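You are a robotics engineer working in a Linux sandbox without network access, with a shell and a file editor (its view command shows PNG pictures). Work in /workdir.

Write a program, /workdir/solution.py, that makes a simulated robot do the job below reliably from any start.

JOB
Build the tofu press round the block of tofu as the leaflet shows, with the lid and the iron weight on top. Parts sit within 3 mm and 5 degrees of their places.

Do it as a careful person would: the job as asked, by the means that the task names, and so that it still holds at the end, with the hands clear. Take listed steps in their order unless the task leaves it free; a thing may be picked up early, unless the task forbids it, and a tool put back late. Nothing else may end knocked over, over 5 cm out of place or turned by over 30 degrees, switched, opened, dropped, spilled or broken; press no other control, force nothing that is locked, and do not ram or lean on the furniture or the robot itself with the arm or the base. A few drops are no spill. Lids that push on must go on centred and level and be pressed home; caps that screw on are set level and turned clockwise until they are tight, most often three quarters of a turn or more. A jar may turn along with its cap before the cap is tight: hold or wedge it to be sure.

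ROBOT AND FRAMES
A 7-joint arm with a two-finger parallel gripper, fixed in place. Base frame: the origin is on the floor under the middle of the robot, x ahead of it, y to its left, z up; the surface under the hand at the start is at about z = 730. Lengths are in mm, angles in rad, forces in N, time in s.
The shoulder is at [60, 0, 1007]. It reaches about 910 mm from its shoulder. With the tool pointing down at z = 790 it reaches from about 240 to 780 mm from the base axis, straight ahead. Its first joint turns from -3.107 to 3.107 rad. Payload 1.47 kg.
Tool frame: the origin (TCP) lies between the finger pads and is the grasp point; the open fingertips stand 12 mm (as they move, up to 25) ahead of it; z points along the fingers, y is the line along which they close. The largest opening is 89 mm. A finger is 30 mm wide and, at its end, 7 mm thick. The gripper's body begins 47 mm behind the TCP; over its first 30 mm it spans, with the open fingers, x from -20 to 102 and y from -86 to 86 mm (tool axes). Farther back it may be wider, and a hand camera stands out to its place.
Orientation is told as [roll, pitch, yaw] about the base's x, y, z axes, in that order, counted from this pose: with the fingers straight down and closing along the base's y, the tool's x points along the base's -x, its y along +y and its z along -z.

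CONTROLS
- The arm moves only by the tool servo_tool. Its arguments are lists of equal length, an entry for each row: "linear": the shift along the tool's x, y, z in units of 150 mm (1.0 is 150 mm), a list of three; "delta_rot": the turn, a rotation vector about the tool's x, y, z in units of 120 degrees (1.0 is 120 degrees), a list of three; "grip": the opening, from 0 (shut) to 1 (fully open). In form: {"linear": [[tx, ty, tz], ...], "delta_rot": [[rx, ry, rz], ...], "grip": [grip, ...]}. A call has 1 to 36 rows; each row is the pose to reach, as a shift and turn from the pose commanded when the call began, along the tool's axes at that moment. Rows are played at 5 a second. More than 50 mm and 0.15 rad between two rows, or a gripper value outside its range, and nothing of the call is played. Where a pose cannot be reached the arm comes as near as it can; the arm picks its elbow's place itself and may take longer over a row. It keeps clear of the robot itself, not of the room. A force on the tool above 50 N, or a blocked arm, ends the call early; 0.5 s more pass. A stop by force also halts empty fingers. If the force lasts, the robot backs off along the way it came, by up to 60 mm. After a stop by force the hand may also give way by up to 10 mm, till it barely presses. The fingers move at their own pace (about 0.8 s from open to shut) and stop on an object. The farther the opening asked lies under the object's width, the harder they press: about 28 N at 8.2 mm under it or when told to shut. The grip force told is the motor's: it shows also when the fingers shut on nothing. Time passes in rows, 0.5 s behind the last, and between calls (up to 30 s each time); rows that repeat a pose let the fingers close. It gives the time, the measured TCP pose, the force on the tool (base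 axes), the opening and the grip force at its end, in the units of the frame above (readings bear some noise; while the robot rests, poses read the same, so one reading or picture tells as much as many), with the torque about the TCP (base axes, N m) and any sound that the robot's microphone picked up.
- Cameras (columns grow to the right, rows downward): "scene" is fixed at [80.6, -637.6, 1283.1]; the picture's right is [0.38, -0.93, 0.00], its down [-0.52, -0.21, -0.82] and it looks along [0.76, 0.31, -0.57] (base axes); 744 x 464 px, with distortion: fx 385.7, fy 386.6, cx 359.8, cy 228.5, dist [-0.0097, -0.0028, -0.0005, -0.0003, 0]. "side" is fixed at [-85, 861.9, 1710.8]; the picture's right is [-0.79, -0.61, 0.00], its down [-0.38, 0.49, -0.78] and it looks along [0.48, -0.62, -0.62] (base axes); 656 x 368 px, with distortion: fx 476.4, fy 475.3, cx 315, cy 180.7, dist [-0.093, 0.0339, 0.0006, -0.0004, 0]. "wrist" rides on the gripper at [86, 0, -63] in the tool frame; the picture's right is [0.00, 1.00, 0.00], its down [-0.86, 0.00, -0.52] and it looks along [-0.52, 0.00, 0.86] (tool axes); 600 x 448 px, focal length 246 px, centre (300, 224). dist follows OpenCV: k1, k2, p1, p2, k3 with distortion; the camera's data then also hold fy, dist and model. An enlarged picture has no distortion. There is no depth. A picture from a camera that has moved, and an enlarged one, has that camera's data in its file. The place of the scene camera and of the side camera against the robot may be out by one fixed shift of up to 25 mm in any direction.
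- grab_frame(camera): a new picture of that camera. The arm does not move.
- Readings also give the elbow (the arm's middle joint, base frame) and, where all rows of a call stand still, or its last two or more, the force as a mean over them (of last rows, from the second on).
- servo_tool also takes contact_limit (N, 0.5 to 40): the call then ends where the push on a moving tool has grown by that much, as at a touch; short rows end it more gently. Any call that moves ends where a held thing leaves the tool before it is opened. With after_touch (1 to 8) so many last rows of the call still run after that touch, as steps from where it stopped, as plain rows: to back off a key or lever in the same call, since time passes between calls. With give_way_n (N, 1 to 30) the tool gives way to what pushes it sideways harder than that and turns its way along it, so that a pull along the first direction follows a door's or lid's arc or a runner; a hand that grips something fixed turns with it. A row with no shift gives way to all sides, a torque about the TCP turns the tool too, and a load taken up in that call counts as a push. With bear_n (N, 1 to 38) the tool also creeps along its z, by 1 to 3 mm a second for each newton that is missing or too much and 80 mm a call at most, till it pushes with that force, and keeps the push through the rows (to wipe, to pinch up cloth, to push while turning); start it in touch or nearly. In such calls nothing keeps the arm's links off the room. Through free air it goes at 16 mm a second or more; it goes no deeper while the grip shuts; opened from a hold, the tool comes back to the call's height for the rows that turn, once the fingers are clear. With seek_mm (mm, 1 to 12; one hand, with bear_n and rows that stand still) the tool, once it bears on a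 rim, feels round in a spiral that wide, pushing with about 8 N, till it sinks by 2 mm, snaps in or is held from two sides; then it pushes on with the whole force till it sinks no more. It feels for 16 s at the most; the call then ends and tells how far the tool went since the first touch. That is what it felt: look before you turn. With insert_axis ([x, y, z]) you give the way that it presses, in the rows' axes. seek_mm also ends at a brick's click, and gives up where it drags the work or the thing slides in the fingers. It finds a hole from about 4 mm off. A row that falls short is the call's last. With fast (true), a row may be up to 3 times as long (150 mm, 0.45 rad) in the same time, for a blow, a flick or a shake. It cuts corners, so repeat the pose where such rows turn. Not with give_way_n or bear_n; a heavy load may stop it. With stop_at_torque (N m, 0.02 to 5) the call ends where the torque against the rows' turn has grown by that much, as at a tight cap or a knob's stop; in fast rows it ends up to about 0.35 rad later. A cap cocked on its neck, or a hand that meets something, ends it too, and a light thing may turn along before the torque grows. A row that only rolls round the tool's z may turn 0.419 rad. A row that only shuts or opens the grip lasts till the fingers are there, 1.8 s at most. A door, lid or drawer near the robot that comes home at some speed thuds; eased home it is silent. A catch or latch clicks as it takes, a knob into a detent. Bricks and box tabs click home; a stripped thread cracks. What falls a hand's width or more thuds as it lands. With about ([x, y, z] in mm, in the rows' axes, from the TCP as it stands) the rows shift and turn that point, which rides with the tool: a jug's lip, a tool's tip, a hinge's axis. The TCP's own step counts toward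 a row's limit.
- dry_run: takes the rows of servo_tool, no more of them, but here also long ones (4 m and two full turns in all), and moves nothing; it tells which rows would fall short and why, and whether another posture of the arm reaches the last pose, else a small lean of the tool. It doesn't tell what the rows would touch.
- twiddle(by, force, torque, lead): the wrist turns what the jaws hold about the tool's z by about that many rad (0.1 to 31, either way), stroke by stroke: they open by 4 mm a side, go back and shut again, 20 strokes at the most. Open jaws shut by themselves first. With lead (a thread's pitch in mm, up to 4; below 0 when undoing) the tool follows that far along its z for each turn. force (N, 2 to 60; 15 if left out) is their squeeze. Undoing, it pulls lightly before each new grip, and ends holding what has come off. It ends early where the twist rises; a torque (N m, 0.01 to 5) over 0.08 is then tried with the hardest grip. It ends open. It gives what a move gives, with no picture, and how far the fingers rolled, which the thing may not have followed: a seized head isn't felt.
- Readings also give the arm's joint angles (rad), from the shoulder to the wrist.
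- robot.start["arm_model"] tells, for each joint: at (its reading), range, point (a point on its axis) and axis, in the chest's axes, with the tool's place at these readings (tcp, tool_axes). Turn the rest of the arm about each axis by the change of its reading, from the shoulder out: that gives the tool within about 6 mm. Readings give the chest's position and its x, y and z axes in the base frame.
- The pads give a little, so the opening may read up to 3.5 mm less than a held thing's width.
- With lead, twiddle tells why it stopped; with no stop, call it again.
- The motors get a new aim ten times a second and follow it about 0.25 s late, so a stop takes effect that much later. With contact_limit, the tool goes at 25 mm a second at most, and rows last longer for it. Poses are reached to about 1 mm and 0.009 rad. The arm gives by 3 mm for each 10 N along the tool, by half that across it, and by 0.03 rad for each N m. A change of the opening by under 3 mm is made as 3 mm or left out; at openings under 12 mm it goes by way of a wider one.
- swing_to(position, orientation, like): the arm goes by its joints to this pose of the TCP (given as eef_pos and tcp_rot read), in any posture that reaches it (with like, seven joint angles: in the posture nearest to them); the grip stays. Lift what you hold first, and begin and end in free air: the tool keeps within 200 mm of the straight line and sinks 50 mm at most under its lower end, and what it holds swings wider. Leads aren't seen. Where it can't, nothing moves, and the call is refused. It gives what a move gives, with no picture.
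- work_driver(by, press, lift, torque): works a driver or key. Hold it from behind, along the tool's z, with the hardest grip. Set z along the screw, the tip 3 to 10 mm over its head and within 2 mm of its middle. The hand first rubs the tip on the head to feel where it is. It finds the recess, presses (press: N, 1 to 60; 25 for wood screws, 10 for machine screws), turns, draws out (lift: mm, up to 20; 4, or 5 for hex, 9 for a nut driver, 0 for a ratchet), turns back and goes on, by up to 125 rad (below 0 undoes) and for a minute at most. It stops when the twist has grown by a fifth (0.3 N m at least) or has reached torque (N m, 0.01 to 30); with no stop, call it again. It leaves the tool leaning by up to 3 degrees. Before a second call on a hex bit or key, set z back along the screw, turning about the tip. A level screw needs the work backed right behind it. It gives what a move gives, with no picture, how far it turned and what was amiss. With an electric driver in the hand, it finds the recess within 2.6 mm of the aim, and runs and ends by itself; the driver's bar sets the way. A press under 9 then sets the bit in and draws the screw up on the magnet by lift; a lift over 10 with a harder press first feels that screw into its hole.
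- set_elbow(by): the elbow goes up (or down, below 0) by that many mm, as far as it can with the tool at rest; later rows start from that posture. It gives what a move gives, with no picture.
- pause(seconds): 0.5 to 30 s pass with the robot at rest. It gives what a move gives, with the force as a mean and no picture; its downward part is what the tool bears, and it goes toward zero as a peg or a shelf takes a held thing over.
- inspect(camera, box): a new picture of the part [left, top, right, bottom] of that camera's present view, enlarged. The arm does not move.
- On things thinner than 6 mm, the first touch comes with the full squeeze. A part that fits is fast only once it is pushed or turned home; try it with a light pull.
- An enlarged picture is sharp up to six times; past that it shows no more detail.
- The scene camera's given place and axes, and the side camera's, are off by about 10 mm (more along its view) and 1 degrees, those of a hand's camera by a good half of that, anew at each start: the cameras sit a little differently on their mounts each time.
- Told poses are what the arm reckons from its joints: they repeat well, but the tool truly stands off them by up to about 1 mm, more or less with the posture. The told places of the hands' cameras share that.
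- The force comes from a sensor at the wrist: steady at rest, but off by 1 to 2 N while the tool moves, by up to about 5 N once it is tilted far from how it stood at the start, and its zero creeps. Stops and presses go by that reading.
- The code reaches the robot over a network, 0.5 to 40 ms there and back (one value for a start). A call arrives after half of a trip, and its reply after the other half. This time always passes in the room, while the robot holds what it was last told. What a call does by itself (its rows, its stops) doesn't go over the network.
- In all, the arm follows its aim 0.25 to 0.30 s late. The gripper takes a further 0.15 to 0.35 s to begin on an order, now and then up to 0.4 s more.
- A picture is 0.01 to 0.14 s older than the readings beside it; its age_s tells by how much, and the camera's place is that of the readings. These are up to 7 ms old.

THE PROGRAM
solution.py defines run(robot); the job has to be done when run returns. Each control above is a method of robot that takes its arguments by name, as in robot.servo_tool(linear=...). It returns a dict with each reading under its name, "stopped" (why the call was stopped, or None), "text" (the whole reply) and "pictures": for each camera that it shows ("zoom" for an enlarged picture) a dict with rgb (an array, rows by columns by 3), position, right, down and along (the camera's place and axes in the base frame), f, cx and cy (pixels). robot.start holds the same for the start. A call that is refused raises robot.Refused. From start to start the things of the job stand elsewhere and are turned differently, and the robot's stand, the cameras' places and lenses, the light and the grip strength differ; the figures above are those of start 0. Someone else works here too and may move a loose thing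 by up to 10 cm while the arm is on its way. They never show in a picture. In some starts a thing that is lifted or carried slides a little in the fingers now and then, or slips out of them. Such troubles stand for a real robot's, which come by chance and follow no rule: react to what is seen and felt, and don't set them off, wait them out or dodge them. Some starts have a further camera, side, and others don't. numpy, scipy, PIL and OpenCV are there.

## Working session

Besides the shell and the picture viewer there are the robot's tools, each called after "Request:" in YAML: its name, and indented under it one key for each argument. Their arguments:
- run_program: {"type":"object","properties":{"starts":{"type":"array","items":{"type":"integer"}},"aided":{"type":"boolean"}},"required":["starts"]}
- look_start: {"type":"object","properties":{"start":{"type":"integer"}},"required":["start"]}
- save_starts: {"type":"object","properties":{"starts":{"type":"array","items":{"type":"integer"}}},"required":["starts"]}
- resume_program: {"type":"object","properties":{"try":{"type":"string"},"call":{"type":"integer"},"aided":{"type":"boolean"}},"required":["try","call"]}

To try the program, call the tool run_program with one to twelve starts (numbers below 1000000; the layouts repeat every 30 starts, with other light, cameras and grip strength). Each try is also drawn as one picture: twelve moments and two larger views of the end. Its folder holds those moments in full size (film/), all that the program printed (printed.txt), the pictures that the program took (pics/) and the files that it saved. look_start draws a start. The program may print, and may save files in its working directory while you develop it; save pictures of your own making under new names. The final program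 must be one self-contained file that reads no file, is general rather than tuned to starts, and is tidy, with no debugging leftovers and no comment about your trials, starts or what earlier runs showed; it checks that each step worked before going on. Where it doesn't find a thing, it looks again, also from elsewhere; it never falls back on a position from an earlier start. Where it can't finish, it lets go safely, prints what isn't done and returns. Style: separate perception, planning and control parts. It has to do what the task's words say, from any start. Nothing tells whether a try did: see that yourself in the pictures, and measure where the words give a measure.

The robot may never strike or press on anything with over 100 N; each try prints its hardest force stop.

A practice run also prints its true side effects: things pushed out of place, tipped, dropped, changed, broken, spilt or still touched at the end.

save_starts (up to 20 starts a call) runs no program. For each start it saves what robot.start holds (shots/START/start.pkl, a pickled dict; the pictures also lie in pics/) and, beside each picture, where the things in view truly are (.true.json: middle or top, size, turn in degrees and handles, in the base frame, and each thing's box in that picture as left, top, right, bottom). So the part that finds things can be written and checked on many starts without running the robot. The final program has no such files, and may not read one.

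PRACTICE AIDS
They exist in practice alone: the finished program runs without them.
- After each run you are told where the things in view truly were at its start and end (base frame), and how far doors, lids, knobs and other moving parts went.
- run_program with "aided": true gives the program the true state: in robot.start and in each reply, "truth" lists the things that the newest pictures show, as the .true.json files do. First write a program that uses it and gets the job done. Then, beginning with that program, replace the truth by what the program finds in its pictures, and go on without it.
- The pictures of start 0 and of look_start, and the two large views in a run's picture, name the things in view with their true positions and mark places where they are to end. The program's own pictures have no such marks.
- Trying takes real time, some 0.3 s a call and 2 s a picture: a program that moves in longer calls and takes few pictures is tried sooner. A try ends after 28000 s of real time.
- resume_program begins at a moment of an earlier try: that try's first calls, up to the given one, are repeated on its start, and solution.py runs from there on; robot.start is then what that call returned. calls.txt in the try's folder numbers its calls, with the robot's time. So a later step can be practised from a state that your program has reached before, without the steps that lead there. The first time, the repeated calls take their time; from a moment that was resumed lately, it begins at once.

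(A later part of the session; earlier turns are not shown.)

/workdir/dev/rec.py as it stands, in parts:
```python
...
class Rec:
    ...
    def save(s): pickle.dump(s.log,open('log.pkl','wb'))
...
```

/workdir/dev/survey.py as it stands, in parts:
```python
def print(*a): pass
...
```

```bash
cd /workdir; python3 - <<'P'
import numpy as np
D={ # slab, tofu, L, S, L, S, lid, ring  (x,y,yaw)
20:[(428,26,-84),(430,27,-85),(464,29,96),(422,88,-175),(392,22,95),(434,-36,-175),(428,26,95),(428,26,0)],
21:[(488,105,139),(489,105,139),(512,132,-41),(536,64,-131),(465,77,-41),(441,146,-131),(487,104,140),(488,105,0)],
22:[(510,0,4),(510,0,-176),(508,36,-176),(573,4,94),(513,-37,-176),(448,-6,94),(511,0,-176),(511,0,0)],
23:[(657,-25,-7),(658,-25,173),(653,-61,-7),(720,-33,83),(662,11,173),(595,-18,83),(657,-26,-7),(657,-26,0)],
24:[(473,130,113),(473,130,-67),(506,145,113),(498,73,-157),(439,116,113),(449,188,-157),(472,131,114),(472,131,0)],
25:[(562,63,-89),(563,63,91),(598,63,-89),(560,125,-179),(525,62,91),(562,0,-179),(561,63,-88),(561,63,0)],
26:[(520,49,-166),(520,49,15),(511,85,-165),(580,65,104),(529,14,15),(460,33,104),(521,50,-166),(521,51,0)],
27:[(490,129,84),(491,129,84),(527,126,-96),(497,191,174),(454,133,-96),(484,67,174),(489,129,86),(490,129,0)],
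28:[(585,78,172),(585,77,172),(591,115,172),(648,70,-97),(581,42,172),(524,87,-98),(585,78,172),(585,78,0)],
29:[(522,147,-159),(523,147,21),(535,113,-159),(580,169,111),(509,181,-159),(464,124,111),(521,147,21),(522,148,0)]}
N='tofu L S L S lid ring'.split()
for s,v in D.items():
    a=np.radians(v[0][2]);R=np.array([[np.cos(a),np.sin(a)],[-np.sin(a),np.cos(a)]]);o=[];ang=[]
    for n,p in zip(N,v[1:]):
        d=R@(np.array(p[:2])-v[0][:2]).astype(float)
        if n=='L': d[1]=abs(d[1])-36.5
        if n=='S': d[0]=abs(d[0])-62.5
        o.append('%s %.1f'%(n,np.hypot(*d)))
        if n!='ring': ang.append(abs((p[2]-v[0][2]+45)%90-45))
    print(s,' '.join(o),'max turn',max(ang))
from PIL import Image
ims=[Image.open(f'runs/071_start{s}/film.png').crop((690,600,1230,1000)).resize((405,300)) for s in D]
M=Image.new('RGB',(405*4,900))
for i,im in enumerate(ims): M.paste(im,(405*(i%4),300*(i//4)))
M.save('ends71.png')
P
ls runs/071_start20/pics | wc -l; ls runs/071_start20/pics | tail -30
```

```text
20 tofu 2.2 L 0.9 S 0.6 L 0.4 S 0.6 lid 0.0 ring 0.0 max turn 1
21 tofu 1.0 L 0.5 S 0.8 L 1.0 S 0.2 lid 1.4 ring 0.0 max turn 1
22 tofu 0.0 L 0.7 S 0.7 L 0.7 S 1.7 lid 1.0 ring 1.0 max turn 0
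23 tofu 1.0 L 0.5 S 1.0 L 0.6 S 0.6 lid 1.0 ring 1.0 max turn 0
24 tofu 0.0 L 1.0 S 0.8 L 0.5 S 0.6 lid 1.4 ring 1.4 max turn 1
25 tofu 1.0 L 0.8 S 1.0 L 0.6 S 1.2 lid 1.0 ring 1.0 max turn 1
26 tofu 0.0 L 0.6 S 1.1 L 0.4 S 1.1 lid 1.4 ring 2.2 max turn 1
27 tofu 1.0 L 1.1 S 0.5 L 0.4 S 0.6 lid 1.0 ring 0.0 max turn 2
28 tofu 1.0 L 1.3 S 1.3 L 1.1 S 0.9 lid 0.0 ring 0.0 max turn 1
29 tofu 1.0 L 0.1 S 0.5 L 0.1 S 0.7 lid 1.0 ring 1.0 max turn 0
214
313_zoom.json
313_zoom.png
318_zoom.json
318_zoom.png
321_zoom.json
321_zoom.png
324_zoom.json
324_zoom.png
325_zoom.json
325_zoom.png
329_zoom.json
329_zoom.png
332_zoom.json
332_zoom.png
335_zoom.json
335_zoom.png
336_zoom.json
336_zoom.png
339_zoom.json
339_zoom.png
340_zoom.json
340_zoom.png
348_zoom.json
348_zoom.png
353_wrist.json
353_wrist.png
356_wrist.json
356_wrist.png
359_wrist.json
359_wrist.png
```

View /workdir/ends71.png

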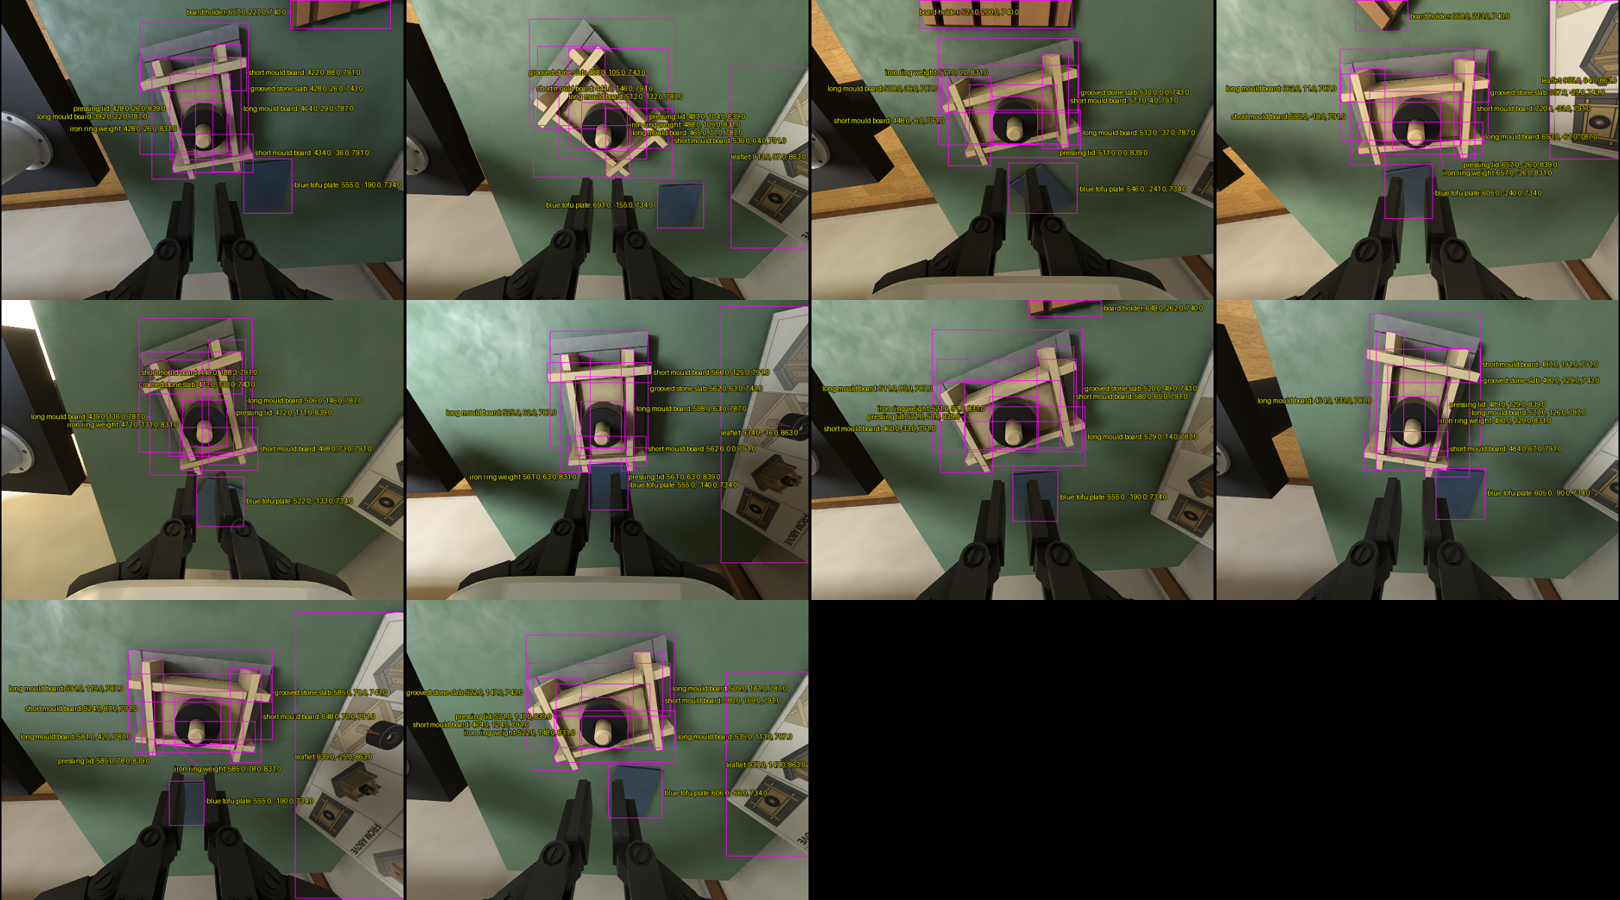

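```bash
cd /workdir; md5sum solution.py runs/071_start20/solution.py; for s in 22 27 29; do echo == $s; grep -n -i -E "thud|left the tool|sound" runs/071_start$s/calls.txt runs/071_start$s/printed.txt | cut -c1-220 | head -5; done; head -3 runs/071_start29/calls.txt; python3 - <<'P'
from PIL import Image
ims=[Image.open(f'/workdir/runs/071_start{s}/film.png').crop((0,0,1280,600)) for s in (22,27,29)]
M=Image.new('RGB',(1280,1800))
for i,im in enumerate(ims): M.paste(im,(0,600*i))
M.save('/workdir/slips71.png')
P
```

```text
bc925f6e7aed9a177d99813c8261be40  solution.py
bc925f6e7aed9a177d99813c8261be40  runs/071_start20/solution.py
== 22
== 27
== 29
1 1.4 s servo_tool
2 6.3 s swing_to
3 7.6 s pause
```

View /workdir/slips71.png

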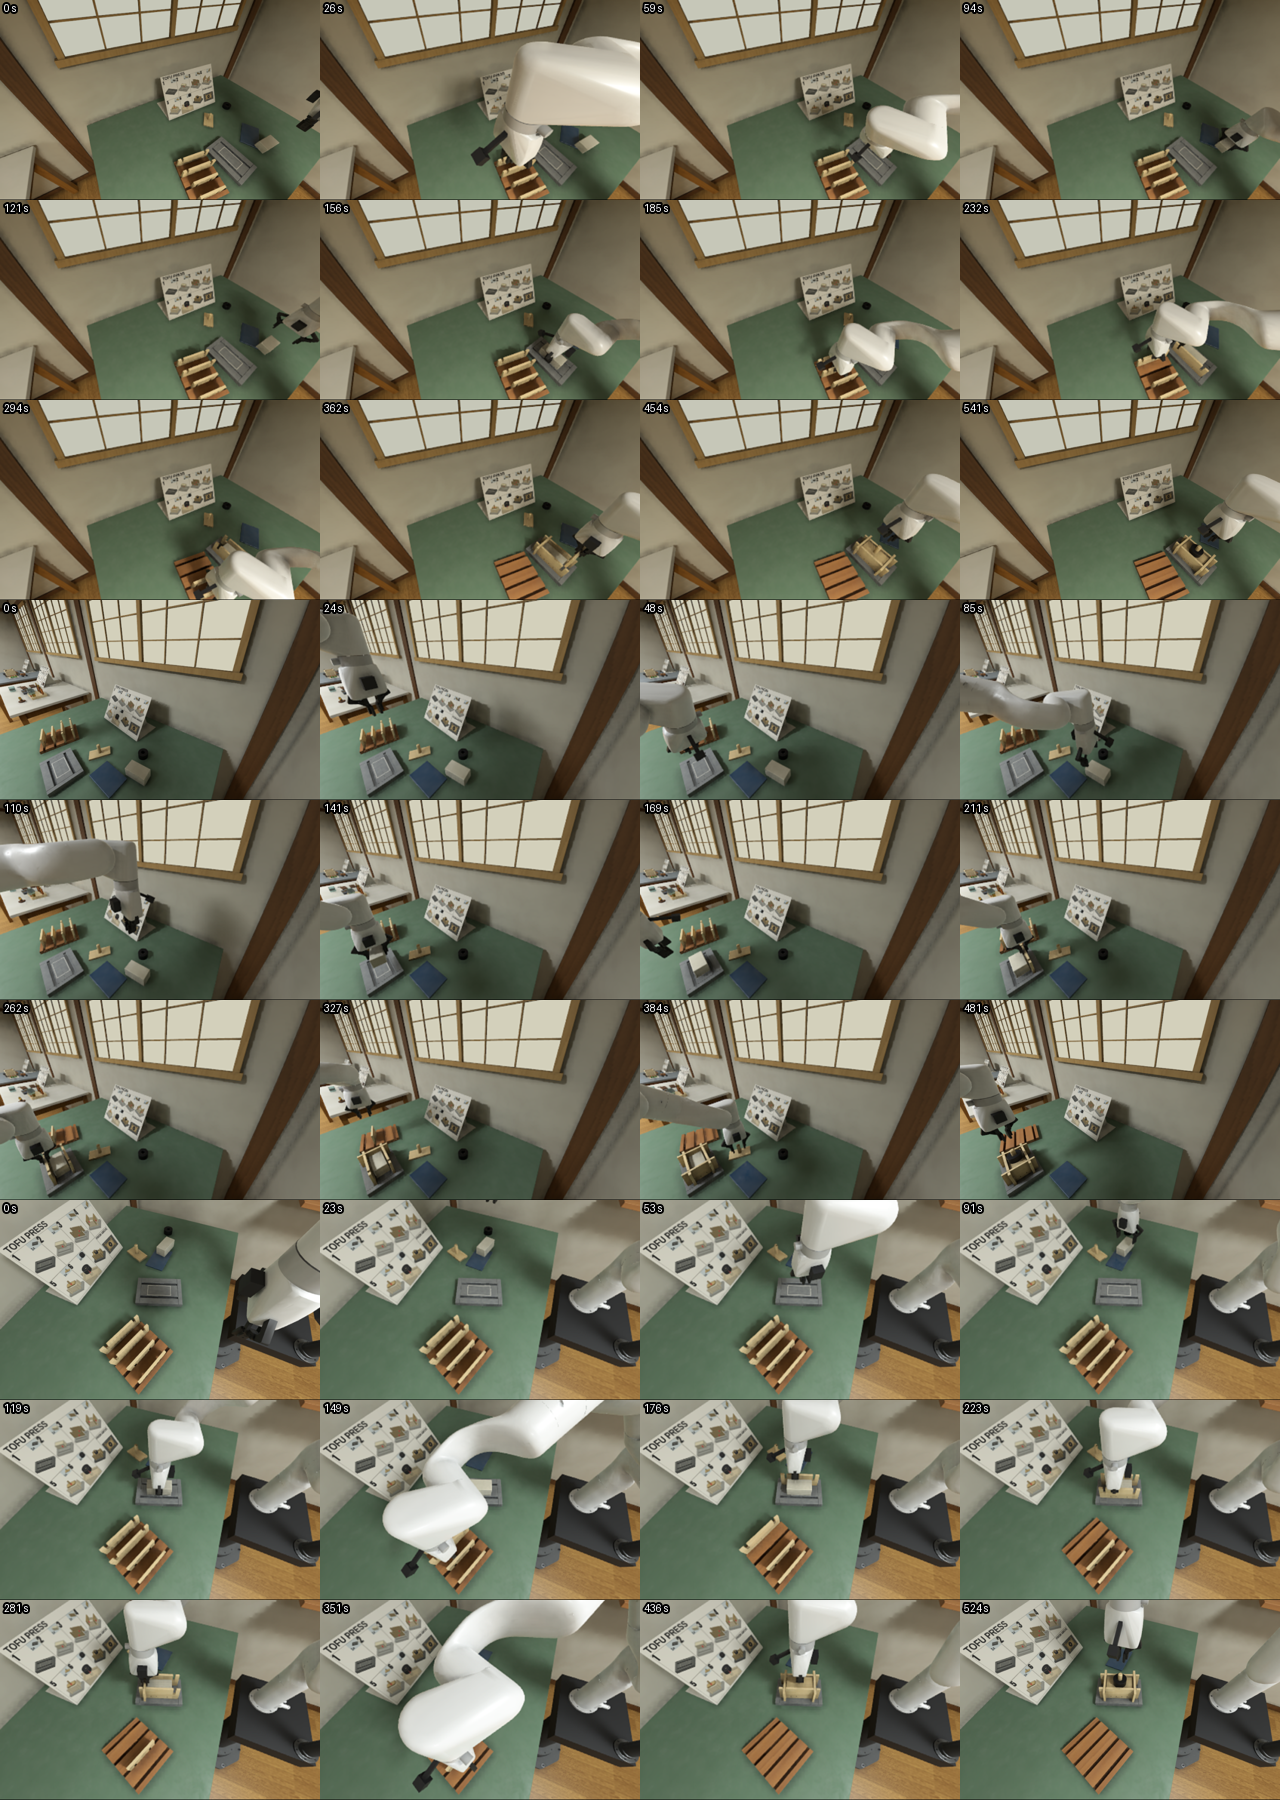

